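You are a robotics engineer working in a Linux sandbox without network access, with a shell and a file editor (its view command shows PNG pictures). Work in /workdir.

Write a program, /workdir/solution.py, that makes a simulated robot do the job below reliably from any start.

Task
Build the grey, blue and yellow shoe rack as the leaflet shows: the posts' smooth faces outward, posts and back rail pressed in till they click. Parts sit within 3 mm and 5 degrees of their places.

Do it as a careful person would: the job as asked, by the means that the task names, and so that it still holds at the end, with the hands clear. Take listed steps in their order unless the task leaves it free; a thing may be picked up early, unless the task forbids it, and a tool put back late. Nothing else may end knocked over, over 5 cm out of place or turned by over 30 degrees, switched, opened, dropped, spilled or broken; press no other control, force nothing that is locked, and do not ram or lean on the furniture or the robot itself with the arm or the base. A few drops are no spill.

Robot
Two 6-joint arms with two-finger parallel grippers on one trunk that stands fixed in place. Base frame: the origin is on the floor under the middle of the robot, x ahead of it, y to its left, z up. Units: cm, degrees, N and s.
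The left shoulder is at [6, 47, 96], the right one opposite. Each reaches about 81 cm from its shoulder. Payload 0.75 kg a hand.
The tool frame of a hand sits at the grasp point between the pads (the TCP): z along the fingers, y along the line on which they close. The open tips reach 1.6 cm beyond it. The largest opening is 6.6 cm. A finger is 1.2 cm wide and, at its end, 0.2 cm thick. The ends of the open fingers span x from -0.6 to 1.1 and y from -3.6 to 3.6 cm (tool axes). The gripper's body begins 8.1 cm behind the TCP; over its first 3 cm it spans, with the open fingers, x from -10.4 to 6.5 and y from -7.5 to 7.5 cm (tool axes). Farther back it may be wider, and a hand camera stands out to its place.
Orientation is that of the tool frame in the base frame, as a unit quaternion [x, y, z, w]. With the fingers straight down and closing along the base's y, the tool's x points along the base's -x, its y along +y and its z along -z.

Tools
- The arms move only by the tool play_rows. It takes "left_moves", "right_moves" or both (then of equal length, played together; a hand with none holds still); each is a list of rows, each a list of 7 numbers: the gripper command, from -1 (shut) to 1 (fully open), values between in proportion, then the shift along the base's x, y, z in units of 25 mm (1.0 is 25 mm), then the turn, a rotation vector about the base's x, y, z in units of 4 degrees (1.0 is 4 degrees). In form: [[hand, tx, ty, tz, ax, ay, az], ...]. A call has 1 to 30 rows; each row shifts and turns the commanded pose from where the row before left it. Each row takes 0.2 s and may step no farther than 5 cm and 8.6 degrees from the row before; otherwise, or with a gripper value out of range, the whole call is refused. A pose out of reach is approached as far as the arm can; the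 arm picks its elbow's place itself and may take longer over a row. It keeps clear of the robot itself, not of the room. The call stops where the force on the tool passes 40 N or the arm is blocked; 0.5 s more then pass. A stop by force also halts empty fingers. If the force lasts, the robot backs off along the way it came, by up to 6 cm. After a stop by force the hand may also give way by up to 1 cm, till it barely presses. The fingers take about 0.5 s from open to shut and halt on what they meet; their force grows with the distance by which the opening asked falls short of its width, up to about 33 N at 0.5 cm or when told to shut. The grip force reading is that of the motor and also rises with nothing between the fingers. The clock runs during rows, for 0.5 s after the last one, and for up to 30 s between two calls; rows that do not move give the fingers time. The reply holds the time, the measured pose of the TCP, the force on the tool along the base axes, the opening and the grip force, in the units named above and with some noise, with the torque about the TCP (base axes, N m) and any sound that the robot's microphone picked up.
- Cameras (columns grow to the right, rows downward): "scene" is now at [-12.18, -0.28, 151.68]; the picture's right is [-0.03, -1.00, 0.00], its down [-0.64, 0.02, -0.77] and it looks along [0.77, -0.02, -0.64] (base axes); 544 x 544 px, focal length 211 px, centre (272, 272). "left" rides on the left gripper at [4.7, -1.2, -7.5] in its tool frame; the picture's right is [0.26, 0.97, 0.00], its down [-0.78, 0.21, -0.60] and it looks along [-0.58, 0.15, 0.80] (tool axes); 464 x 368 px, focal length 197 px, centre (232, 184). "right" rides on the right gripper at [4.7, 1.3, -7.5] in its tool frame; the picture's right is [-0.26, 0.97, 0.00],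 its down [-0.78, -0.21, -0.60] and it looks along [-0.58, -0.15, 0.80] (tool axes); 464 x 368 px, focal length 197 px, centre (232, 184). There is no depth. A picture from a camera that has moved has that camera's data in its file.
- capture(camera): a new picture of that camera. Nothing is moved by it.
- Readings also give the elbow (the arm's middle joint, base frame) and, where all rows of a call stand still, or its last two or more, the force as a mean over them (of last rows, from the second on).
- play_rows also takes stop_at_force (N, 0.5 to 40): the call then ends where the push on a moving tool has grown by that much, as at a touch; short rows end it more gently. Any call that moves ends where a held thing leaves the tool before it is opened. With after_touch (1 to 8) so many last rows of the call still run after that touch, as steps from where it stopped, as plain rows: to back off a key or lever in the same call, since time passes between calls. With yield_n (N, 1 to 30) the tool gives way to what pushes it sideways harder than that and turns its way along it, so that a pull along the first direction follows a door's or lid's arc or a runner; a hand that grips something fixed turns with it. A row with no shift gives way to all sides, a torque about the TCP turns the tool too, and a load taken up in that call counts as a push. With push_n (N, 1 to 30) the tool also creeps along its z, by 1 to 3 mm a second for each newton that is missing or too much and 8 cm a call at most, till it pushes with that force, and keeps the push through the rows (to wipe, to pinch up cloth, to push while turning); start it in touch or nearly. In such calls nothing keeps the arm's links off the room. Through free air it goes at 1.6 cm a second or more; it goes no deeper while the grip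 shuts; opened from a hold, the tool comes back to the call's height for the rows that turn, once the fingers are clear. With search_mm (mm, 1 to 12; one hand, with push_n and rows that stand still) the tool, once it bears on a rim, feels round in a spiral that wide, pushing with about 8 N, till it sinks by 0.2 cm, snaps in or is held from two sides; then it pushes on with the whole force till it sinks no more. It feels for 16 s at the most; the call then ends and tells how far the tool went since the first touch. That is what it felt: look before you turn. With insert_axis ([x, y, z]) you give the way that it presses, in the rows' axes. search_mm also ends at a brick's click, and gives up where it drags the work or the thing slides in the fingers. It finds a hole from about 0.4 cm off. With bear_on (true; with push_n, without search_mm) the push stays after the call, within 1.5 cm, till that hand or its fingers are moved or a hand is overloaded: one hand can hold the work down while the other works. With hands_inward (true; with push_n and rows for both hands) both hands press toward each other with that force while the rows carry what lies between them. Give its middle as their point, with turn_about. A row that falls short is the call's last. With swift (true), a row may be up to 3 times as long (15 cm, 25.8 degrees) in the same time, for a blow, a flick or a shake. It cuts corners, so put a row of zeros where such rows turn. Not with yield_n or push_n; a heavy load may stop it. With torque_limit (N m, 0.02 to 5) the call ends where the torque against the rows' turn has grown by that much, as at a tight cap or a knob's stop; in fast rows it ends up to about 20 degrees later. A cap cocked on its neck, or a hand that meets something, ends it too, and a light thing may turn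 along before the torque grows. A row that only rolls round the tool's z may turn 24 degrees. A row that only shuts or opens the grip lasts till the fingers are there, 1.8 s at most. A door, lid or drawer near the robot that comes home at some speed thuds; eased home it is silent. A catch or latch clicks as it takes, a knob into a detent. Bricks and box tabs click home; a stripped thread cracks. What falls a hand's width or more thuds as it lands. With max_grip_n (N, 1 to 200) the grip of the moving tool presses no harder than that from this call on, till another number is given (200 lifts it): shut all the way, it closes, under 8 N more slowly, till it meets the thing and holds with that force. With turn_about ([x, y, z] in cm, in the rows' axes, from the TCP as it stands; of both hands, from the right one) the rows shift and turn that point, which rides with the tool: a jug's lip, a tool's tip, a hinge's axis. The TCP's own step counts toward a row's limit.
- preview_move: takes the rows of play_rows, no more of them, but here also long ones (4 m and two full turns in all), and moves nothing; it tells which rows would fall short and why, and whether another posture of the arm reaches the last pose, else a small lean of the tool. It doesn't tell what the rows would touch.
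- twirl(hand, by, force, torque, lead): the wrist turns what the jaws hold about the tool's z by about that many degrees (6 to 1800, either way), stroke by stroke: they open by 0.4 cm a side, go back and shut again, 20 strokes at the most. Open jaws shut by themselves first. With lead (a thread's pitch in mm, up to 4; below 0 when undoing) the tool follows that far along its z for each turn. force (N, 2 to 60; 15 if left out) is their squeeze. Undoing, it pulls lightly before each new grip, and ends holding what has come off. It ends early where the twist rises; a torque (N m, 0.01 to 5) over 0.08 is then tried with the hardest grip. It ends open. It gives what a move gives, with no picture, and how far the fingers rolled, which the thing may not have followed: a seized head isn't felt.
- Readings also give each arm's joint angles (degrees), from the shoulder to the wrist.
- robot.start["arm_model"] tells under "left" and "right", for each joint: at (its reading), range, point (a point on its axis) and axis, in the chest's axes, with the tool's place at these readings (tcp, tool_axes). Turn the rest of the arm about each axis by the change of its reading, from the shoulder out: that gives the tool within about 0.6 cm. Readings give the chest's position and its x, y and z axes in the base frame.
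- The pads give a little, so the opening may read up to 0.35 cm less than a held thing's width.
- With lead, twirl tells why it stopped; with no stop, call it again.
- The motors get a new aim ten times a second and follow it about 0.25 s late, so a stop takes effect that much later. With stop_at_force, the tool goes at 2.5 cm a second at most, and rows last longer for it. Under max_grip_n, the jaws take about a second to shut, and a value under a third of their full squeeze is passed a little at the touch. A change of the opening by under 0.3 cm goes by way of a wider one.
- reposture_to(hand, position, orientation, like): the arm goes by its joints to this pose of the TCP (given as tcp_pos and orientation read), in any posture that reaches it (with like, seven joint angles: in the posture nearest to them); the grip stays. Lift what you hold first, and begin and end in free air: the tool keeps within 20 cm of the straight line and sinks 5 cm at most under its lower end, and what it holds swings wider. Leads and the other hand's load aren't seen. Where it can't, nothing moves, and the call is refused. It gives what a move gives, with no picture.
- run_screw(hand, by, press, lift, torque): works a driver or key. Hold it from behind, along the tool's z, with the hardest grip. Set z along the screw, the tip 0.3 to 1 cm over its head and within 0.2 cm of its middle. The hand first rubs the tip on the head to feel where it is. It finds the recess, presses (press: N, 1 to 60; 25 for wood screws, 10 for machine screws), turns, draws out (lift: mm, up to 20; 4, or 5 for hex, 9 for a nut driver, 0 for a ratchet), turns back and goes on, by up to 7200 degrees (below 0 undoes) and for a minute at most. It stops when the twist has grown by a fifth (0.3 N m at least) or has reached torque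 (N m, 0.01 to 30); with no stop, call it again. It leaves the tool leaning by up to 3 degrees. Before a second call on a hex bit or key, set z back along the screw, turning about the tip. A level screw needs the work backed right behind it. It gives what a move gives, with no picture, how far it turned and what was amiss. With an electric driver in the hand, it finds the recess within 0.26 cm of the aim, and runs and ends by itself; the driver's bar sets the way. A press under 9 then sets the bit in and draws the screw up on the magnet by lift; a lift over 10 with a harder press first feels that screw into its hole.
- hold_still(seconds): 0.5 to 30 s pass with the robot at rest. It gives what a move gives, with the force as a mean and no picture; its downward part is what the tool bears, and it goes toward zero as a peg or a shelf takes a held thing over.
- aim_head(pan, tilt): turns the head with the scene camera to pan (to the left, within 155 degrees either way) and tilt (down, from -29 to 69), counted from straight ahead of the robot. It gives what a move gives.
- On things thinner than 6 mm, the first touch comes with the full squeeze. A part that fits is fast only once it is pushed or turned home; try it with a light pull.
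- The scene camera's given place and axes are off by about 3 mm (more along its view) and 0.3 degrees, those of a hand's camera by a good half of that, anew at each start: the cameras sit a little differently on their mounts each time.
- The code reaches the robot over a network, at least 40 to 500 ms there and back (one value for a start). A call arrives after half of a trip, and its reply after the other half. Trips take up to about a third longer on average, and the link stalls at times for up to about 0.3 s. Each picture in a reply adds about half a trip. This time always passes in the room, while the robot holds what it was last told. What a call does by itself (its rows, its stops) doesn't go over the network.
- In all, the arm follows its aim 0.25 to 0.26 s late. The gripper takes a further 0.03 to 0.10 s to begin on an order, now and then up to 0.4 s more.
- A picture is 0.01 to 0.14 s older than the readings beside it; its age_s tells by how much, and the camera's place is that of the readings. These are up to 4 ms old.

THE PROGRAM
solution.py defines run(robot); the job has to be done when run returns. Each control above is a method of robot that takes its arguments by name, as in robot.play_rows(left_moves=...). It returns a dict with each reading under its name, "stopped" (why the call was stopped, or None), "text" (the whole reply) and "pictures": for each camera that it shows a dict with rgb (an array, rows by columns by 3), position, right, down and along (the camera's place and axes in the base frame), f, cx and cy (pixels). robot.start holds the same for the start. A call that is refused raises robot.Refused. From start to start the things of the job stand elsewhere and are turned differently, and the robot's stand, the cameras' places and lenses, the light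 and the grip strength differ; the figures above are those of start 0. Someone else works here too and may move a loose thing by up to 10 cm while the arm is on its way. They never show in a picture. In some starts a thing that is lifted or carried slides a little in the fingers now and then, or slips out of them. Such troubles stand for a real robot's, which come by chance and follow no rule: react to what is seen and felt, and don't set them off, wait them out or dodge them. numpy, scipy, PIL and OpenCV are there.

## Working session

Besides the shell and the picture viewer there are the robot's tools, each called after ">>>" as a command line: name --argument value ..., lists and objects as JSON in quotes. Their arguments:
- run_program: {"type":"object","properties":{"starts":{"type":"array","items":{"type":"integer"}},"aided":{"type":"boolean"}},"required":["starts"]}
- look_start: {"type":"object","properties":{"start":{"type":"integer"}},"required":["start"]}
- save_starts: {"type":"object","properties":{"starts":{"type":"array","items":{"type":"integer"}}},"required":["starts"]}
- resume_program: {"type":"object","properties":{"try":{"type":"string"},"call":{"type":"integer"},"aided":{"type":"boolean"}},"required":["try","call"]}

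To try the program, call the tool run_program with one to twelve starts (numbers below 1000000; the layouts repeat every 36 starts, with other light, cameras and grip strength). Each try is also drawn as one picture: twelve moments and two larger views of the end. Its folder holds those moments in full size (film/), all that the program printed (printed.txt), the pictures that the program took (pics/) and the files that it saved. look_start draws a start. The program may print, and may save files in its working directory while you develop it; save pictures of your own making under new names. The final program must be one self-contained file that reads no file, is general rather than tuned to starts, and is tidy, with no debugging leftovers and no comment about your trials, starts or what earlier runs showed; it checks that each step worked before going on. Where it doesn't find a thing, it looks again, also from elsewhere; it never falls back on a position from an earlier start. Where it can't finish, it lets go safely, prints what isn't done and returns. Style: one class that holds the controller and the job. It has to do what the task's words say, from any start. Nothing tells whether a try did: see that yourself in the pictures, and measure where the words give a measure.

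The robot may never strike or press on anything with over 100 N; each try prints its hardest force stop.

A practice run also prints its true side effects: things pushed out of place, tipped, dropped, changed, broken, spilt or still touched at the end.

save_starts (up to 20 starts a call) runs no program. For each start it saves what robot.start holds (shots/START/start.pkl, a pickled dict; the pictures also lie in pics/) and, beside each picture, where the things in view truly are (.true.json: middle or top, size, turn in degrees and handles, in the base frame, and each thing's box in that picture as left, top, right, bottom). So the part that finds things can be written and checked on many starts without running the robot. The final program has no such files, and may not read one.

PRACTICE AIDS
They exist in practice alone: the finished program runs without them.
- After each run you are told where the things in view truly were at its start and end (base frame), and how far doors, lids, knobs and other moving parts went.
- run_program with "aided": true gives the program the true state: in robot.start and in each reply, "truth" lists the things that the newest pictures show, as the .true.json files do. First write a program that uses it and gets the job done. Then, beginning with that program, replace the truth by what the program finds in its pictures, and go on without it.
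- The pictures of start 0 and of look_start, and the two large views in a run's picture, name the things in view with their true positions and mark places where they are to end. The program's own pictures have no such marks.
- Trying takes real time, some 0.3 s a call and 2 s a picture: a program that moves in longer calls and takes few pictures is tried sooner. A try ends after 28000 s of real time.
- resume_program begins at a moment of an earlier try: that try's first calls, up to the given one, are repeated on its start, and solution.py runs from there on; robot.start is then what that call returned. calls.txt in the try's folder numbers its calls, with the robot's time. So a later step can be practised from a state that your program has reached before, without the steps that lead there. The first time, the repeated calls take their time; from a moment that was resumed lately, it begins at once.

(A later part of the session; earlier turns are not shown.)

```bash
cd /workdir && cat src/e_core.py src/f_plan.py
```

```text
# ---------------------------------------------------------------- the job

FRICTION = np.array([0.3, 0.62, 0.37, 0.15, 0.15, 0.25])
PLAY = np.array([0.08, 0.09, 0.12, 0.14, 0.14, 0.14])
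ARM_SPREAD = np.r_[0.7, 0.6, 0.8, 1.7, 1.5, 1.7, PLAY]


def lever(T, middle, pivot):
    """Maps a twist in the axes of T about a point in it to one in the base axes about the pivot."""
    R = T[:3, :3]
    return np.block([[R, np.radians(np.cross(R.T, pivot - apply(T, middle))).T], [np.zeros((3, 3)), R]])


def spread(shift, turn):
    return np.diag(np.r_[np.ones(3) * shift, np.ones(3) * turn] ** 2)


MISFIT = {'side post': spread(0.02, 0.15), 'corner post': spread(0.02, 0.15), 'shelf': spread(0.02, 0.08),
          'rail': spread(0.03, 0.15), 'board': spread(0.1, 0.2)}


class ShoeRackJob:
    """Controller and job. One Kalman filter holds the arms' hidden errors, the cameras' mounts and the parts' poses."""

    def __init__(self, robot):
        self.robot, self.rng = robot, np.random.default_rng(0)
        self.cov, self.nodes, self.things, self.arms, self.eyes = np.zeros((0, 0)), [], {}, {}, {}
        for hand in SIDES:
            self.arms[hand] = self.add_node(hand, None, None, np.diag(ARM_SPREAD ** 2), terms=np.zeros(len(ARM_SPREAD)),
                                            side=np.zeros(6), q=None, grip=1.0, held=None)
        self.take_in(robot.start)
        for name, picture in robot.start['pictures'].items():
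            arm = self.arms.get(name)
            mount = inv(arm.read) @ camera_pose(picture) if arm else camera_pose(picture)
            self.eyes[name] = self.add_node(name + ' eye', arm, mount, spread(0.17, 0.2) if arm else spread(0.3, 0.3), mount=mount,
                                            grey=guess_grey(picture, 0.13 if arm else 0.04), taught=False, lens=lens_of(picture))
        self.board = self.add_thing('board', 'board', 'wood', np.eye(4), None)
        self.base = self.add_thing('grey shelf', 'shelf', 'grey', np.eye(4), self.board)
        for name, T in HOLDERS.items():
            colour, kind = name.rstrip(' 12').split(' ', 1)
            self.add_thing(name, kind, colour, T, self.board)
        # Nothing that is yet to be found stands higher than this.
        self.unseen = TABLE + 28

    # ------------------------------------------------------------ what is where

    def add_node(self, name, parent, T, cov, middle=np.zeros(3), **more):
        node = Rec(name=name, parent=parent, T=T, middle=middle, slot=slice(len(self.cov), len(self.cov) + len(cov)), **more)
        self.cov = block_diag(self.cov, cov) if self.nodes else cov
        self.nodes.append(node)
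        return node

    def add_thing(self, name, kind, colour, T, parent):
        model = KINDS[kind]
        self.things[name] = self.add_node(name, parent, T, spread(0.1, 0.7), model.shape.middle, kind=kind, colour=colour,
                                          shape=model.shape, solid=model.solid, known=False, fitted=False, misses=0, blame=0.0)
        return self.things[name]

    def pose(self, node):
        return node.T if node.parent is None else self.pose(node.parent) @ node.T

    def holder(self, thing):
        """The hand that holds a thing, if any."""
        return next((hand for hand, arm in self.arms.items() if arm.held is thing), None)

    def rack(self):
        """The grey shelf and all that has been built on it."""
        return [thing for thing in self.things.values() if thing.fitted or thing is self.base]

    def loose_parts(self):
        return [thing for thing in self.things.values() if thing.name in HOLDERS and thing.known and not thing.fitted]

    def centre(self, node):
        return apply(self.pose(node), node.middle)

    def slope(self, node, pivot):
        """How a node shifts and turns about the pivot as the filter's state changes."""
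        H = np.zeros((6, len(self.cov)))
        while node:
            if node.name in self.arms:
                arm = links(node.name, node.q)
                H[:, node.slot] = np.tile(np.vstack([np.radians(np.cross(arm.axes, pivot - arm.places)).T, arm.axes.T]), 2)
            else:
                H[:, node.slot] = lever(self.pose(node), node.middle, pivot)
            node = node.parent
        return H

    def doubt(self, node, against, pivot):
        """Covariance of one node's pose against another's."""
        H = self.slope(node, pivot) - self.slope(against, pivot)
        return H @ self.cov @ H.T

    def nudge(self, change):
        for node in self.nodes:
            step = change[node.slot]
            if node.name in self.arms:
                node.terms = node.terms + step
                self.set_reading(node, node.read)
            else:
                node.T = node.T @ moved(np.eye(4), step[:3], step[3:], node.middle)

    def attach(self, node, parent):
        """Let a thing ride with another from now on, or with none."""
        T, pivot = self.pose(node), self.centre(node)
        F = np.eye(len(self.cov))
        F[node.slot] = np.linalg.solve(lever(T, node.middle, pivot), self.slope(node, pivot) - self.slope(parent, pivot))
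        self.cov = F @ self.cov @ F.T
        node.parent, node.T = parent, inv(self.pose(parent)) @ T if parent else T

    def put(self, node, parent, T, cov):
        """Forget where a thing was: it is now at T against the parent."""
        self.cov[node.slot], self.cov[:, node.slot] = 0, 0
        self.cov[node.slot, node.slot] = cov
        node.parent, node.T = parent, T

    def rest(self, thing, T, cov):
        """A thing is now known to rest at a pose in the base frame, on the board or beside it."""
        self.put(thing, self.board, inv(self.board.T) @ T, cov)
        thing.known = True
        if np.any(np.abs(apply(thing.T, thing.middle)[:2]) > (18, 45)):
            self.attach(thing, None)

    def lose(self, thing, why):
        """Give up on where a thing is; it has to be found anew."""
        if self.holder(thing):
            self.arms[self.holder(thing)].held = None
        self.rest(thing, self.pose(thing), spread(1, 5))
        thing.known = False
        raise Trouble(f'the {thing.name} {why}')

    def loosen(self, node, cov, axes=None):
        """Allow that a thing has moved; cov is in its own axes or the given ones."""
        turn = np.eye(6) if axes is None else np.kron(np.eye(2), self.pose(node)[:3, :3].T @ axes)
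        self.cov[node.slot, node.slot] += turn @ cov @ turn.T

    def set_reading(self, arm, read):
        """Take a new tool pose as read. Its joints are off by fixed zero errors and by play that changes as they move."""
        q = joints_for(arm.name, read) + arm.terms[:6] + arm.terms[6:]
        if arm.q is not None:
            keep, play = np.ones(len(self.cov)), np.arange(arm.slot.stop - 6, arm.slot.stop)
            keep[play] = np.exp(-np.abs(joints_for(arm.name, read) - joints_for(arm.name, arm.read)) / 10)
            self.cov *= np.outer(keep, keep)
            self.cov[play, play] += (1 - keep[play] ** 2) * PLAY ** 2
            arm.terms = arm.terms * keep[arm.slot]
        arm.read, arm.q, arm.T = read, q, links(arm.name, q).T

    def take_in(self, reply):
        self.reply = reply
        for hand, arm in self.arms.items():
            self.set_reading(arm, frame(reply[hand + '_tcp_pos'], Rotation.from_quat(reply[hand + '_orientation']).as_matrix()))
            arm.width, arm.force = reply[hand + '_width'], np.array(reply[hand + '_ft_force'])

    def arm_solid(self, hand, grow=0.0):
        return whole_arm(hand, self.arms[hand].T, self.arms[hand].width, grow)

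    def solids(self, skip=()):
        """Everything known that can be in the way, by name."""
        found = {name: carried(self.pose(thing), thing.solid) for name, thing in self.things.items() if thing.known}
        found.update({hand: self.arm_solid(hand) for hand in SIDES})
        return {name: solid for name, solid in found.items() if name not in skip}

    def keep_out(self):
        """Where the leaflet stands, and the things beyond the board's left end lie."""
        return boxes([(21, 45, 5, 58, -1, 33), (-25, 25, 45, 90, -1, 9)], self.board.T)

    def obstacles(self, skip=()):
        fixed = boxes([(25, 120, -110, 110, 0, self.unseen), (-40, 22, -62, 62, 0, 84), (-40, -4, -18, 18, 84, 165)])
        return joined([fixed, *([self.keep_out()] if self.board.known else []), *self.solids(skip).values()])

    # ------------------------------------------------------------ looking

    def snap(self, camera):
        """A new picture, with the camera's best known pose and what may stand in front of things."""
        eye, arm = self.eyes[camera], self.arms.get(camera)
        picture = self.robot.capture(camera=camera)['pictures'][camera]
        if arm:
            self.set_reading(arm, camera_pose(picture) @ inv(eye.mount))
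        else:
            eye.T, eye.mount = camera_pose(picture) @ inv(eye.mount) @ eye.T, camera_pose(picture)
        view = make_view(picture, eye.grey)
        view.eye, view.T = eye, self.pose(eye)
        if arm:
            view.free = clear_of_fingers(view, eye.T, arm.width)
        self.cast_screens(view)
        return view

    def cast_screens(self, view):
        view.T, view.screens = self.pose(view.eye), self.solids(SIDES)
        view.screens.update({hand: self.arm_solid(hand, 0.15) for hand, arm in self.arms.items() if arm is not view.eye.parent})

    def sight(self, view, things, enough=0.55):
        """Fit things to the newest picture and let the filter learn from those that are found. Gives their sights."""
        self.cast_screens(view)
        sights, sought = ([Rec(view=view, body=thing, T=self.pose(thing), expected=self.pose(thing), pivot=self.centre(thing))
                           for thing in things] for _ in range(2))
        cov = self.sight_cov(sights)
        refine(sights, cov)
        if search(sought, cov, self.rng):
            refine(sought, cov)
            sights = max(sights, sought, key=lambda trial: sum(s.support * np.sqrt(s.count) for s in trial) * (1.04 if trial is sights else 1))
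        found = [s for s in sights if s.count >= 15 and s.support >= enough]
        if found and any(s.count and s.support < enough for s in sights):
            refine(found, self.sight_cov(found), (2, 1.5))
        if found:
            self.learn(found)
        return sights

    def sight_slope(self, sights):
        return np.vstack([self.slope(s.body, s.pivot) - self.slope(s.view.eye, s.pivot) for s in sights])

    def sight_cov(self, sights):
        H = self.sight_slope(sights)
        return H @ self.cov @ H.T + block_diag(*[MISFIT[s.body.kind] for s in sights])

    def learn(self, sights):
        view, total = sights[0].view, np.zeros(len(self.cov))
        info, pull = block_diag(*[s.info for s in sights]), np.concatenate([s.pull for s in sights])
        for _ in range(3):
            back = view.T @ inv(self.pose(view.eye))
            miss = np.concatenate([twist_to(back @ self.pose(s.body), s.T, s.pivot) for s in sights])
            H = self.sight_slope(sights)
            gain = self.cov @ H.T @ np.linalg.inv(np.eye(len(info)) + info @ self.sight_cov(sights))
            change = gain @ (info @ (miss + H @ total) + pull) - total
            total += change
            self.nudge(change)
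        self.cov -= gain @ info @ H @ self.cov
        self.cov = (self.cov + self.cov.T) / 2

    # ------------------------------------------------------------ moving

    def riders(self, hand):
        """Spheres that ride with the tool: the hand and what it holds."""
        arm = self.arms[hand]
        spheres = [hand_spheres(hand, round(arm.width, 1))]
        if arm.held:
            spheres.append(beads(carried(arm.held.T, arm.held.solid), 1.2 if arm.held.kind == 'shelf' else 0.55))
        return np.vstack(spheres)

    def play(self, moves, **options):
        """Play the rows given for each hand. Gives why the arms stopped early, if they did."""
        for first in range(0, max(map(len, moves.values())), 30):
            self.take_in(self.robot.play_rows(**{hand + '_moves': np.array(rows[first:first + 30]).tolist() for hand, rows in moves.items()},
                                              **options))
            for arm in self.arms.values():
                if arm.held and arm.width < 0.25:
                    self.lose(arm.held, 'has slipped out of the fingers')
                if arm.held and arm.held.known and arm.width < arm.held.width - 1.2:
                    arm.held.known = False
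                    raise Trouble(f'the {arm.held.name} has rolled in the fingers')
            if self.reply['stopped']:
                break
        return self.reply['stopped']

    def rows_along(self, hand, path):
        """Rows that go through the postures and then rest, leading each joint by its friction."""
        arm = self.arms[hand]
        aims = [arm.q + FRICTION * arm.side]
        for before, q in zip([arm.q, *path], path):
            arm.side = np.clip(arm.side + np.sign(q - before) * ramp(np.abs(q - before), 0.02, 0.1) * 2, -1, 1)
            aims.append(q + FRICTION * arm.side)
        poses, rows = links(hand, np.array(aims) - arm.terms[:6] - arm.terms[6:]).T, []
        for A, B in zip(poses, poses[1:]):
            shift, turn = gap(A, B)
            count = int(max(norm(shift) / 4.9, norm(turn) / 8.5)) + 1
            rows += [np.r_[arm.grip, shift / 2.5 / count, turn / 4 / count]] * count
        return rows + [np.r_[arm.grip, np.zeros(6)]] * 2

    def follow(self, hand, path, **options):
        return self.play({hand: self.rows_along(hand, path)}, **options)

    def paced(self, hand, postures, step):
        """Postures along a fine path, a row apart, starting and ending gently."""
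        poses = links(hand, postures).T
        turns = np.degrees(Rotation.from_matrix(poses[1:, :3, :3] @ np.swapaxes(poses[:-1, :3, :3], 1, 2)).magnitude())
        cost = np.max([norm(np.diff(poses[:, :3, 3], axis=0)), turns / 2, np.abs(np.diff(postures, axis=0)).max(1) / 3], 0)
        gone = np.r_[0, np.cumsum(cost + 1e-9)]
        count = int(np.ceil(gone[-1] / step)) + (2 if gone[-1] > 2.5 else 0)
        speed = np.minimum(np.minimum(np.arange(count) + 1, count - np.arange(count)) / 3, 1)
        return np.column_stack([np.interp(gone[-1] * np.cumsum(speed) / speed.sum(), gone, column) for column in postures.T])

    def travel(self, hand, T, skip=()):
        """Go to a pose by a clear way."""
        arm, goal = self.arms[hand], joints_for(hand, T)
        solid, spheres = self.obstacles([hand, arm.held and arm.held.name, *skip]), self.riders(hand)
        stops = route(hand, arm.q, goal, lambda q: room_for(hand, q, spheres, solid, 2.6), self.rng) if slack(goal) > -6 else None
        if stops is None:
            raise Trouble(f'no way for the {hand} arm')
        if self.follow(hand, np.vstack([self.paced(hand, strides(a, b, 1.5), 4.0) for a, b in zip(stops, stops[1:])])):
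            raise Trouble(f'the {hand} arm was stopped: {self.reply["stopped"]}')

    def slide(self, hand, T, step=1.5, **options):
        """Go to a pose in a straight line."""
        start = self.arms[hand].T
        shift, turn = gap(start, T)
        count = int(max(norm(shift), norm(turn) / 2) / step) + 1
        return self.follow(hand, [joints_for(hand, between(start, T, (k + 1) / count)) for k in range(count)], **options)

    def settle(self, hand, T, within=0.12, tries=3, point=np.zeros(3)):
        """Close in on a pose till a point of the tool is within so many cm of its place."""
        for _ in range(tries):
            now = self.arms[hand].T
            if norm(apply(now, point) - apply(T, point)) < within and norm(gap(now, T)[1]) < 5 * within:
                break
            self.slide(hand, T)

    def set_grip(self, hand, width, **options):
        arm = self.arms[hand]
        arm.grip = float(np.clip(width / 3.3 - 1, -1, 1))
        self.play({hand: [np.r_[arm.grip, np.zeros(6)]] * 2}, **options)

    # ------------------------------------------------------------ choosing grips and places

    def tool_costs(self, hand, thing, poses, tools, widths, give=0.0):
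        """What each tool pose against a part costs if that rests at the first pose and is held at the others; inf where
        it won't do. The margins are less by give."""
        tools = np.array(poses) @ tools[:, None]
        q = joints_for(hand, np.concatenate([tools, *[backed(tools[:, :1], back) for back in (1.2, 2.6, BACK)]], 1))
        loose, cost = slack(q).min(1) + 4 * give, np.full(len(tools), np.inf)
        solid = self.obstacles([thing.name, *SIDES])
        for width in np.unique(widths[loose > 1]):
            some = np.flatnonzero((loose > 1) & (widths == width))
            spheres = closing_spheres(hand, width)
            # The fingertips may come close to things; the rest of the hand needs more room.
            depth = -spheres[:, 2]
            spheres = spheres + np.outer(0.25 * ramp(depth, -1, 1) + (0.55 + give / 2) * ramp(depth, 2, 8) - give, (0, 0, 0, 1))
            room = room_for(hand, q[some].reshape(-1, 6), spheres, solid, 1.5).reshape(len(some), -1).min(1)
            cost[some] = np.where(room > 0.05, 0.8 * (1 - ramp(room, 0, 1.2)) + 1.2 * (1 - ramp(loose[some], 1, 14)), np.inf)
        return cost

    def pick_costs(self, hand, thing, daring, T):
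        """For each grip, what it costs to take a part that rests at T with it, and the best tool pose for that."""
        grips, picks = grips_of(thing.kind), picks_of(thing.kind, daring > 0)
        # The fingertips may touch what the part lies on.
        poses = [frame(0.4 * EZ) @ T, frame(3 * EZ) @ T]
        each = picks.cost + self.tool_costs(hand, thing, poses, picks.T, picks.width, 0.35 * max(daring - 1, 0))
        cost, tools = np.full(len(grips.width), np.inf), grips.T.copy()
        for k in np.argsort(-each):
            cost[picks.grip[k]], tools[picks.grip[k]] = each[k], picks.T[k]
        return grips.hold + cost + thing.blame, tools

    def can_pick(self, thing, daring, T):
        return any(np.isfinite(self.pick_costs(hand, thing, daring, T)[0]).any() for hand in SIDES)

    def meeting(self, thing, tools, widths):
        """A pose in the air at which both hands can hold a part, by the given tool poses against it."""
        count, board = 1500, self.board.T[:3, 3]
        ways = {hand: tool[:3, 2] for hand, tool in tools.items()}
        across = unit(ways['right'] - ways['left'])
        onward = unit(np.cross(across, np.cross(ways['right'] + ways['left'] + 1e-3, across)))
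        turns = spin(1, self.rng.uniform(-180, 180, count) * (1 if ways['left'] @ ways['right'] < -0.6 else 0.35) + 40)
        turns = Rotation.from_rotvec(self.rng.normal(size=(count, 3)) * 18, degrees=True).as_matrix() @ turns
        places = self.rng.uniform((board[0] - 10, -12, 86), (board[0] + 12, 12, 124), (count, 3))
        poses = frame(places, turns @ np.array([onward, across, np.cross(onward, across)])) @ frame(-thing.middle)
        q = {hand: joints_for(hand, np.stack([poses @ tool, backed(poses @ tool, BACK)], 1)) for hand, tool in tools.items()}
        loose = np.minimum(slack(q['left']), slack(q['right'])).min(1)
        score = np.minimum(loose, 22) - 0.25 * places[:, 2] - 0.3 * np.abs(places[:, 0] - board[0])
        if thing.kind == 'shelf':
            score -= 25 * (1 - np.abs(poses[:, 2, 2]))
        best = np.flatnonzero(loose > 6)
        best = best[np.argsort(-score[best])[:200]]
        solid, part = self.obstacles([thing.name, *SIDES]), beads(thing.solid, 1.2)
        for some in (best[:30], best[30:]):
            if len(some):
                room = [room_for(hand, q[hand][some, k], hand_spheres(hand, opening_for(widths[hand])), solid) for hand in SIDES for k in (0, 1)]
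                clear = np.min([*room, clearance(apply(poses[some], part[:, :3]), part[:, 3], solid)], 0) > 3
                if clear.any():
                    return poses[some[clear.argmax()]]
        return None

    def chain_of_grips(self, thing, goals, daring):
        """The cheapest chain of grips, from hand to hand, that brings a part to one of the goals (each a list of poses)."""
        grips, hands = grips_of(thing.kind), list(SIDES)
        n, press = len(grips.width), grips.press + thing.blame
        cost = np.zeros((2 * n + 2, 2 * n + 2))
        source, sink, tools = 2 * n, 2 * n + 1, np.concatenate([grips.T, grips.T])
        passing = lambda room: np.where(room > 0.6, 3 + grips.hold + 1.5 * (1 - ramp(room, 0.6, 2)), 0)
        cost[:n, n:source] = cost[n:source, :n] = passing(grips.apart)
        first = tools.copy()
        for k, hand in enumerate(hands):
            own, others = slice(k * n, k * n + n), slice(n - k * n, 2 * n - k * n)
            if self.arms[hand].held is thing:
                held = k * n + thing.grip
                tools[held] = first[held] = inv(thing.T)
                cost[source, held], cost[held, others] = 1, passing(room_beside(grips, tools[held], grips.width[thing.grip]))
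            elif not self.holder(thing):
                cost[source, own], first[own] = self.pick_costs(hand, thing, daring, self.pose(thing))
            placing = [press + self.tool_costs(hand, thing, goal, tools[own], grips.width) for goal in goals]
            cost[own, sink] = 1 + (np.min(placing, 0) if goals else 0)
            if self.arms[hand].held is thing and goals:
                cost[held, sink] = 1 + press[thing.grip] + self.goal_costs(thing, goals).min()
        cost[~np.isfinite(cost)] = 0
        cost[source] += cost[source] > 0
        meetings = {}
        for _ in range(40):
            lengths, before = dijkstra(cost, indices=source, return_predecessors=True)
            if not np.isfinite(lengths[sink]):
                break
            chain = [before[sink]]
            while before[chain[0]] != source:
                chain.insert(0, before[chain[0]])
            for a, b in zip(chain, chain[1:]):
                if (a, b) not in meetings:
                    meetings[a, b] = self.meeting(thing, {hands[k // n]: tools[k] for k in (a, b)}, {hands[k // n]: grips.width[k % n] for k in (a, b)})
                if meetings[a, b] is None:
                    cost[a, b] = cost[b, a] = 0
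                    break
            else:
                poses = [self.pose(thing)] + [meetings[pair] for pair in zip(chain, chain[1:])]
                steps = [Rec(hand=hands[k // n], grip=k % n, tool=(first if k == chain[0] else tools)[k], T=T) for k, T in zip(chain, poses)]
                return Rec(cost=lengths[sink] + 3 * daring, steps=steps)
        return None

    def plan_grips(self, thing, goals, most=3):
        """A chain of grips, with as little daring in the pick as will do; None if there is none."""
        for daring in range(1 if self.holder(thing) else most + 1):
            plan = self.chain_of_grips(thing, goals, daring)
            if plan:
                return plan
        return None

    def goal_costs(self, part, goals):
        """What each goal costs with the grip in which a part is held."""
        tool, width = inv(part.T)[None], grips_of(part.kind).width[[part.grip]]
        return np.concatenate([self.tool_costs(self.holder(part), part, goal, tool, width, 0.4) for goal in goals])

    def viewpoint(self, hand, points, skip, near, avoid=None, keep_off=(), steep=0.55):
        """A clear tool pose from which the hand's camera sees the points well."""
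        count, arm, at = 5000, self.arms[hand], points.mean(0)
        if not arm.held and arm.grip < 1:
            self.set_grip(hand, 6.6)
        way = unit(self.rng.normal(size=(count, 3)) * (1, 1, 0.7) + unit(at - shoulder(hand)) * (1, 1, 0) - 2 * steep ** 2 * EZ)
        down = unit(np.cross(way, np.cross(self.rng.normal(size=(count, 3)) - 0.7 * EZ, way)))
        R = np.stack([down, np.cross(way, down), way], -1) @ spin(1, self.rng.uniform(6, 30, count))
        distance = near + 28 * self.rng.uniform(size=count) ** 2.5
        eyes = at - way * distance[:, None]
        tools = frame(eyes - R @ self.eyes[hand].T[:3, 3], R)
        q = joints_for(hand, tools)
        score = -distance / near - norm(q - arm.q) / 400 - 6 * steep * np.maximum(np.abs(way[:, 2] + steep) - 0.15, 0)
        if avoid is not None:
            score -= 3 * (way @ avoid) ** 2
        best, eye = np.flatnonzero(slack(q) > 5), self.eyes[hand]
        uv = pixels(eye.lens, apply(inv(tools[best] @ eye.T), points))
        score[best] += 3 * np.mean(lookup(clear_of_fingers(eye.lens, eye.T, arm.width), uv) * inside(eye.lens, uv, 12), -1)
        best = best[np.argsort(-score[best])]
        solid = joined([self.obstacles([hand, arm.held and arm.held.name]), *keep_off])
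        screens, choice = joined(self.solids([hand, *skip]).values()), None
        for first in range(0, len(best), 60):
            if choice and choice[0] > score[best[first]] - 0.3:
                break
            some = best[first:first + 60]
            for k in some[room_for(hand, q[some], self.riders(hand), solid) > 2.8][:20]:
                merit = score[k] - 3 * shadowed(eyes[k], points, screens).mean()
                if choice is None or merit > choice[0]:
                    choice = merit, tools[k]
        if choice is None:
            raise Trouble(f'no viewpoint for the {hand} camera')
        return choice[1]
```

```bash
cd /workdir && cat src/g_hands.py src/h_fit.py
```

```text
    # ------------------------------------------------------------ taking and passing

    def landmarks(self, view, but):
        """The few resting things that show best."""
        ranked = []
        for thing in self.things.values():
            if thing.known and thing not in but and not self.holder(thing) and thing.kind != 'board':
                points = apply(self.pose(thing), thing.shape.V[::max(len(thing.shape.V) // 25, 1)])
                size = {'shelf': 4, 'rail': 1.5}.get(thing.kind, 1) / norm(self.centre(thing) - view.T[:3, 3])
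                ranked.append((size * in_sight(view, points, [thing.name]).mean(), thing))
        return [thing for merit, thing in sorted(ranked, key=lambda pair: -pair[0])[:3] if merit > 0.005]

    def take_bearings(self, view, marks):
        """Fix the camera's pose by landmarks. If none is where it was, they may have slid, or the board with them."""
        sights = self.sight(view, marks) if marks else []
        if sum(s.count for s in sights) > 60 and all(s.support < 0.5 or s.count < 30 for s in sights):
            self.log('bearings', *[s.body.name for s in sights])
            self.unsettle(self.board, 3)
            for mark in marks:
                self.unsettle(mark, 0.7)
            self.sight(view, [*marks, self.board])

    def look(self, camera, *things):
        """Take a picture and find things in it, one after the other. Gives a list of sights for each: its own and,
        for a part of the rack, those of other parts that were fitted with it."""
        view, rack = self.snap(camera), self.rack()
        apart = [*things, *(rack if set(things) & set(rack) else [])]
        self.take_bearings(view, self.landmarks(view, apart))
        mates = self.landmarks(view, [*things, *self.loose_parts()])
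        return [self.sight(view, [thing, *(mates if thing in rack else [])]) for thing in things]

    def confirm(self, camera, *things):
        """Look at things. Of one that isn't as expected allow that it has moved; if that doesn't help, it is lost."""
        for amount in (2.5, 5, 0):
            odd = [sights[0].body for sights in self.look(camera, *things) if sum(s.count for s in sights) >= 30
                   and sum(s.count * (s.support - 0.55 + 0.12 * sights[0].body.misses + 0.05 * (len(sights) > 1)) for s in sights) < 0]
            if not odd:
                return
            if amount:
                self.unsettle(odd[0], amount)
        thing = odd[0]
        thing.misses += 1
        if self.holder(thing):
            thing.known = False
            raise Trouble(f'the {thing.name} has shifted in the fingers')
        self.lose(self.base if thing.fitted else thing, 'has been moved')

    def watch(self, hand, things, points, keep_off=()):
        """Look at things from a new side, with a hand that sees the points and keeps off some solids."""
        before = unit(points.mean(0) - self.pose(self.eyes[hand])[:3, 3])
        for avoid in (before, None, None):
            try:
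                self.travel(hand, self.viewpoint(hand, points, [thing.name for thing in things], 17, avoid, keep_off))
                break
            except Trouble:
                if not all(thing.known for thing in things):
                    raise
        self.confirm(hand, *things)

    def unsettle(self, thing, amount):
        """Allow that a thing has slid and swung: in the fingers, with the rack on the board, or where it lies."""
        if self.holder(thing):
            T = thing.parent.T
            turn = np.linalg.solve(lever(self.pose(thing), thing.middle, T[:3, 3]), lever(T, np.zeros(3), T[:3, 3]))
            self.loosen(thing, amount ** 2 * turn @ spread((0.12, 0.05, 0.12), (1.5, 3.0, 2.0)) @ turn.T)
            if thing.kind == 'side post' and thing.width < 1.3:
                self.flatten(thing)
        elif thing in self.rack():
            self.loosen(self.base, amount ** 2 * spread((0.5, 0.5, 0), (0, 0, 1.5)))
        elif thing is self.board:
            self.loosen(thing, amount ** 2 * spread((0.25, 0.25, 0), (0, 0, 0.3)))
        else:
            self.loosen(thing, amount ** 2 * spread((0.25, 0.25, 0.08), 2), np.eye(3))

    def flatten(self, post):
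        """Tell the filter that a flat post has no twist between the pads; pictures show its twist poorly."""
        k = post.slot.stop - 1
        gain = self.cov[k] / (self.cov[k, k] + 0.25 ** 2)
        self.nudge(gain * np.degrees(np.arctan(post.T[1, 1] / post.T[1, 0])))
        self.cov -= np.outer(gain, self.cov[k])

    def park(self, hand):
        home = frame((26, -40 * SIDES[hand], 116), np.diag([-1.0, 1, -1]))
        if norm(gap(self.arms[hand].T, home)[0]) > 3:
            self.travel(hand, home)

    def reach_for(self, thing, step):
        """Bring an open hand before its grip on a part and look. Tells whether the part is still as the step took it to be."""
        self.set_grip(step.hand, opening_for(grips_of(thing.kind).width[step.grip]))
        before = self.pose(thing) @ step.tool
        self.travel(step.hand, backed(before, BACK))
        self.confirm(step.hand, thing)
        shift, turn = gap(before, self.pose(thing) @ step.tool)
        return norm(shift) < 1 and norm(turn) < 8

    def blame(self, thing, grip, weight):
        """Make a grip that has failed, either way up, less likely to be chosen again."""
        tools = grips_of(thing.kind).T
        thing.blame = thing.blame + 2.5 * weight * np.all(np.isclose(tools[:, :3, 2:], tools[grip, :3, 2:]), (1, 2))

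    def take(self, thing, step):
        """Close the hand on a part that lies, stands or is held by the other hand."""
        hand, arm, giver, grips = step.hand, self.arms[step.hand], self.holder(thing), grips_of(thing.kind)
        aim, tool, width = self.pose(thing) @ step.tool, grips.T[step.grip], grips.width[step.grip]
        self.settle(hand, backed(aim, BACK - 0.5), 0.2, 2)
        stopped = self.slide(hand, aim, stop_at_force=15)
        if not stopped:
            self.settle(hand, aim, tries=2 if gap(arm.T, aim)[0] @ aim[:3, 2] < 0.3 else 1)
        if gap(arm.T, aim)[0] @ aim[:3, 2] < 0.8:
            self.set_grip(hand, 0)
        if arm.grip > -1 or arm.width < 0.25 or abs(arm.width - width) > 0.75:
            self.let_go(hand, width)
            self.unsettle(thing, 3)
            self.unsettle(self.board, 2)
            self.blame(thing, step.grip, 1)
            raise Trouble(f'the {hand} hand has missed the {thing.name}')
        held = inv(arm.T) @ self.pose(thing)
        if not giver:
            self.unsettle(self.board, 0.3)
            for neighbour in self.loose_parts():
                if neighbour is not thing and self.overlap(thing, neighbour, [0], 0.6):
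                    self.unsettle(neighbour, 3)
        # The pads centre the part and lay it flat between them; along them it stays as it was.
        shift, turn = gap(np.eye(4), held @ tool)
        self.put(thing, arm, frame(shift * (1, 0, 1), rot(turn * (0, 1, 0))) @ inv(tool), np.zeros((6, 6)))
        arm.held, thing.grip, thing.width = thing, step.grip, arm.width
        self.unsettle(thing, 1 + norm(turn * (1, 0, 1)) / 25)
        if giver:
            self.let_go(giver)

    def let_go(self, hand, width=0.0):
        """Open the hand and draw it back, as far as the arm can."""
        arm = self.arms[hand]
        arm.held = None
        if arm.grip == -1:
            self.set_grip(hand, opening_for(max(arm.width, width)))
        ways = [moved(backed(arm.T, back), rise * EZ) for back, rise in ((BACK, 0), (3, 0), (2, 0), (1, 1))]
        self.slide(hand, next((T for T in ways if slack(joints_for(hand, T)) > -2), ways[-1]))

    def lift(self, hand, height):
        T = moved(self.arms[hand].T, height * EZ)
        self.slide(hand, T, 1.0)
        self.settle(hand, T, 0.8, 2)

    def overlap(self, thing, neighbour, rises, margin=0.0):
        """How much of a thing would come within a margin of another, if it were raised by these heights."""
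        spheres = beads(carried(self.pose(thing), thing.solid))
        points = spheres[:, None, :3] + np.outer(rises, EZ)
        return np.sum(clearance(points, spheres[:, 3:], carried(self.pose(neighbour), neighbour.solid)) < margin)

    def lying_on(self, thing):
        """The loose parts that would be lifted along with a resting one."""
        rises = (1, 2, 3)
        return [part for part in self.loose_parts() if part is not thing and not self.holder(part) and not self.holder(thing)
                and self.overlap(thing, part, rises, -0.1) > 2 * self.overlap(part, thing, rises, -0.1) + 2]

    def fetch(self, thing, goals):
        """Get a part into the hand, and the grip, that can take it to one of the goals."""
        for part in self.lying_on(thing):
            self.set_aside(part)
        for turn in range(9):
            plan, holder = self.plan_grips(thing, goals), self.holder(thing)
            if not plan and (holder or self.can_pick(thing, 3, self.pose(thing))):
                raise Trouble(f'no grip takes the {thing.name} to its place')
            if not plan:
                self.coax(thing)
            elif not holder:
                step = plan.steps[0]
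                self.park(other(step.hand))
                if self.reach_for(thing, step) or turn >= 3:
                    self.take(thing, step)
                    self.lift(step.hand, 6.5 if thing.kind == 'shelf' else 3.5)
                    self.look(step.hand, thing)
                else:
                    self.unsettle(thing, 2)
                    self.watch(step.hand, [thing], apply(self.pose(thing), thing.shape.V[::9]))
            elif len(plan.steps) > 1:
                step = plan.steps[1]
                self.park(step.hand)
                self.travel(holder, step.T @ inv(thing.T))
                self.reach_for(thing, step)
                self.take(thing, step)
            else:
                return holder
        raise Trouble(f'the {thing.name} does not come to sit right in the hand')

    # ------------------------------------------------------------ fitting parts

    def watch_held(self, part, below, points, final):
        """With the free hand look at a held part and the shelf below it; keep off its way to the final pose."""
        arm = part.parent
        self.watch(other(arm.name), [below, part], points, [whole_arm(arm.name, final @ inv(part.T), arm.width)])

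    def push(self, hand, T, force, step):
        """Go toward a pose while pressing down. Tells whether a click was heard."""
        self.slide(hand, T, step, push_n=force, insert_axis=[0, 0, -1])
        return 'snap' in (self.reply.get('heard') or '')

    def draw_in(self, part, place, entry):
        """Draw a leaning part over the shelf till a peg drops in, then right it and press. Tells whether it clicked."""
        arm, way, hole = part.parent, place[:3, :3] @ entry.way, apply(place, entry.tip + PEG * EZ)
        tip = lambda: apply(self.pose(part), entry.tip)
        landing = min(tip()[2], hole[2] + 0.1)
        for _ in range(5):
            rest = (hole + 0.8 * way - tip()) * (1, 1, 0)
            if self.push(arm.name, moved(arm.T, rest * min(1, 0.5 / norm(rest))), 3, 0.1):
                return True
            self.log('  stroke', place[:3, :3].T @ (tip() - hole))
            if tip()[2] < landing - 0.3 or rest @ way < 0.35:
                break
        if tip()[2] > landing - 0.15:
            return False
        for force in (3, 8):
            pivot = np.r_[tip()[:2], hole[2]]
            if self.push(arm.name, moved(arm.T, 0.05 * way, gap(self.pose(part), place)[1], pivot), force, 0.35):
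                return True
            if self.push(arm.name, arm.T, force + 2, 1):
                return True
            self.log('  upright', place[:3, :3].T @ (tip() - hole))
            if not hole[2] - PEG - 0.3 < tip()[2] < hole[2] - 0.5:
                break
        return False

    def press_in(self, part, below, site, entry):
        """Land a held part, leaning, just short of its holes and draw it in; try again till it clicks."""
        arm = part.parent
        hand, eye, bias = arm.name, other(arm.name), np.zeros(3)
        place = lambda: self.pose(below) @ site
        aim = lambda height: frame(-bias) @ place() @ leant(entry, height) @ inv(part.T)
        watch = lambda: self.watch_held(part, below, apply(place(), KINDS[part.kind].telling), place())
        self.park(eye)
        self.travel(hand, aim(2.0))
        self.unsettle(part, 0.7)
        watch()
        for attempt in range(6):
            self.slide(hand, aim(0.9))
            if attempt % 3 == 0:
                watch()
            else:
                self.confirm(eye, below, part)
            self.settle(hand, aim(0.4), 0.15, 2, apply(part.T, entry.tip))
            self.slide(hand, aim(-0.15), 0.2)
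            miss = (apply(self.pose(part), entry.tip) - apply(place() @ leant(entry, 0), entry.tip)) * (1, 1, 0)
            self.log('landed', attempt, place()[:3, :3].T @ miss)
            bias = bias + 0.5 * miss
            if norm(miss) < 0.35:
                if self.draw_in(part, place(), entry):
                    return
                self.unsettle(below, 0.8)
                self.slide(hand, moved(arm.T, (place()[2, 3] + 0.9 - apply(self.pose(part), entry.tip)[2]) * EZ), 0.5)
                self.unsettle(part, 0.7)
                self.confirm(eye, below, part)
        self.blame(part, part.grip, 2)
        raise Trouble(f'the {part.name} does not go in')

    def goals_at(self, part, place):
        """The poses that a hand must be able to give a part, for each way of fitting it at a place."""
        if part.kind == 'shelf':
            return [[place, frame(3 * EZ) @ place]]
        return [[place, place @ leant(entry, 0.5)] for entry in KINDS[part.kind].entries]

    def placing_cost(self, part, place):
        """What the best grip for fitting a part at a place costs."""
        grips = grips_of(part.kind)
        return min((grips.press + self.tool_costs(hand, part, goal, grips.T, grips.width)).min()
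                   for hand in SIDES for goal in self.goals_at(part, place))

    def bring_in_reach(self, part, below, site):
        """Slide the rack a little, if no good grip could fit a part at a site where it stands."""
        if self.placing_cost(part, self.pose(below) @ site) < 5:
            return
        kept, now, costs = self.base.T, self.pose(self.base), {}
        spheres, around = beads(self.base.solid), joined(self.solids([*SIDES, *(thing.name for thing in self.rack())]).values())
        for x, y in product((-3, -1.5, 0, 1.5, 3), repeat=2):
            self.base.T = inv(self.board.T) @ moved(now, (x, y, 0))
            room = clearance(apply(self.pose(self.base), spheres[:, :3])[None] + 0.5 * EZ, spheres[:, 3], around)[0]
            if (x or y) and room > 0.1 and self.base.T[0, 3] > -5.5:
                costs[x, y, 0] = self.placing_cost(part, self.pose(below) @ site) + 0.2 * np.hypot(x, y)
        self.base.T = kept
        shifts = [np.array(shift) for shift in sorted(costs, key=costs.get) if costs[shift] < 6]
        if shifts:
            self.drag(self.base, apply(self.pose(below), [(0, 0, 0), (0, 4, 0), (4, 0, 0), (-4, 0, 0)]), shifts, 8)

    def mount(self, parts, sites, below):
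        """Click one of some like parts in at one of the free sites of a shelf: whichever is in hand, or easiest."""
        parts = [part for part in parts if self.holder(part)] or [part for part in parts if not part.fitted]
        parts = [part for part in parts if not self.lying_on(part)] or parts
        sites = [site for site in sites if not any(thing.parent is below and norm(gap(thing.T, site)[0]) < 2 for thing in self.rack())]
        for most in (0, 3):
            choices = [(self.plan_grips(part, self.goals_at(part, self.pose(below) @ site), most=most), part, site) for part in parts for site in sites]
            choices = [choice for choice in choices if choice[0]]
            if choices:
                break
        _, part, site = min(choices, key=lambda choice: choice[0].cost, default=(None, parts[0], sites[0]))
        self.bring_in_reach(part, below, site)
        goals = self.goals_at(part, self.pose(below) @ site)
        hand = self.fetch(part, goals)
        self.press_in(part, below, site, KINDS[part.kind].entries[self.goal_costs(part, goals).argmin()])
        self.put(part, below, site, spread((0.05, 0.05, 0.02), (0.1, 0.1, 0.2 if part.kind == 'rail' else 1)))
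        part.fitted = True
        self.let_go(hand)
        self.unsettle(below, 1)
        self.confirm(other(hand), below)

    def lay_shelf(self, shelf, below):
        """Rest a shelf on the posts' tabs and circle it about till it drops over them. Where it stays up, it goes first next time."""
        place = lambda x, y, z: self.pose(below) @ frame((x, y, POST + THICK + z))
        tabs = np.array([(11.4, 11.9, 0), (-11.4, 11.9, 0), (12.1, -5.5, 0), (-12.1, -5.5, 0)])
        misfit = lambda: apply(inv(place(0, 0, 0)) @ self.pose(shelf), tabs) - tabs
        seated = lambda: np.all(np.abs(misfit()) < (0.5, 0.5, 0.45))
        self.bring_in_reach(shelf, below, frame((0, 0, POST + THICK)))
        hand = self.fetch(shelf, self.goals_at(shelf, place(0, 0, 0)))
        eye, lean = other(hand), np.zeros(3)
        aim = lambda x, y, z, share=1: place(x, y, z + 0.2 * share * norm(lean)) @ frame(rotation=rot(share * lean)) @ inv(shelf.T)
        watch = lambda: self.watch_held(shelf, below, apply(place(0, 0, -1), tabs), place(0, 0, 0))
        self.park(eye)
        self.travel(hand, aim(0, 0, 4))
        self.unsettle(shelf, 1)
        watch()
        for attempt in range(6):
            self.settle(hand, aim(0, 0, 2.3), 0.15, 2, shelf.T[:3, 3])
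            self.unsettle(shelf, 0.3)
            watch()
            self.settle(hand, aim(0, 0, 1.8), 0.15, 2, shelf.T[:3, 3])
            self.slide(hand, aim(0, 0, 1.2), 0.2)
            steps = np.linspace(0, np.pi, 28)[1:]
            for shares in ([np.ones(27), np.linspace(1, 0, 27)] if lean.any() else [np.zeros(27)]):
                spiral = [aim(r * np.cos(6 * a), r * np.sin(6 * a), 0, share) for a, r, share in zip(steps, 0.55 * np.sqrt(np.abs(np.sin(steps))), shares)]
                rise = self.arms[hand].T[2, 3] - aim(0, 0, 0, shares[0])[2, 3]
                self.follow(hand, joints_for(hand, frame(min(rise, 1.2) * EZ) @ spiral), push_n=2, insert_axis=[0, 0, -1])
            self.unsettle(shelf, 0.6)
            self.unsettle(below, 0.4)
            self.confirm(eye, below, shelf)
            self.log('spiral', lean, misfit()[:, 2], (inv(place(0, 0, 0)) @ self.pose(shelf))[:2, 3])
            if seated():
                break
            high = tabs[misfit()[:, 2].argmax()] + (0, (0, -12, 12)[attempt % 3], 0)
            lean = 2.2 * np.cross(EZ, unit(high)) * (misfit()[:, 2].min() < 0.8)
            self.lift(hand, 2.6 - misfit()[:, 2].min())
        else:
            raise Trouble(f'the {shelf.name} does not drop over the tabs')
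        self.attach(shelf, below)
        self.let_go(hand)
        self.loosen(shelf, spread(0.2, 0.7))
        self.unsettle(below, 0.5)
        self.look(eye, below, shelf)
        self.log('released', misfit()[:, 2], (inv(place(0, 0, 0)) @ self.pose(shelf))[:2, 3])
        if not seated():
            raise Trouble(f'the {shelf.name} has not stayed in its place')
        self.put(shelf, below, frame((0, 0, POST + THICK)), spread((0.08, 0.08, 0.03), (0.1, 0.1, 0.3)))
        shelf.fitted = True
```

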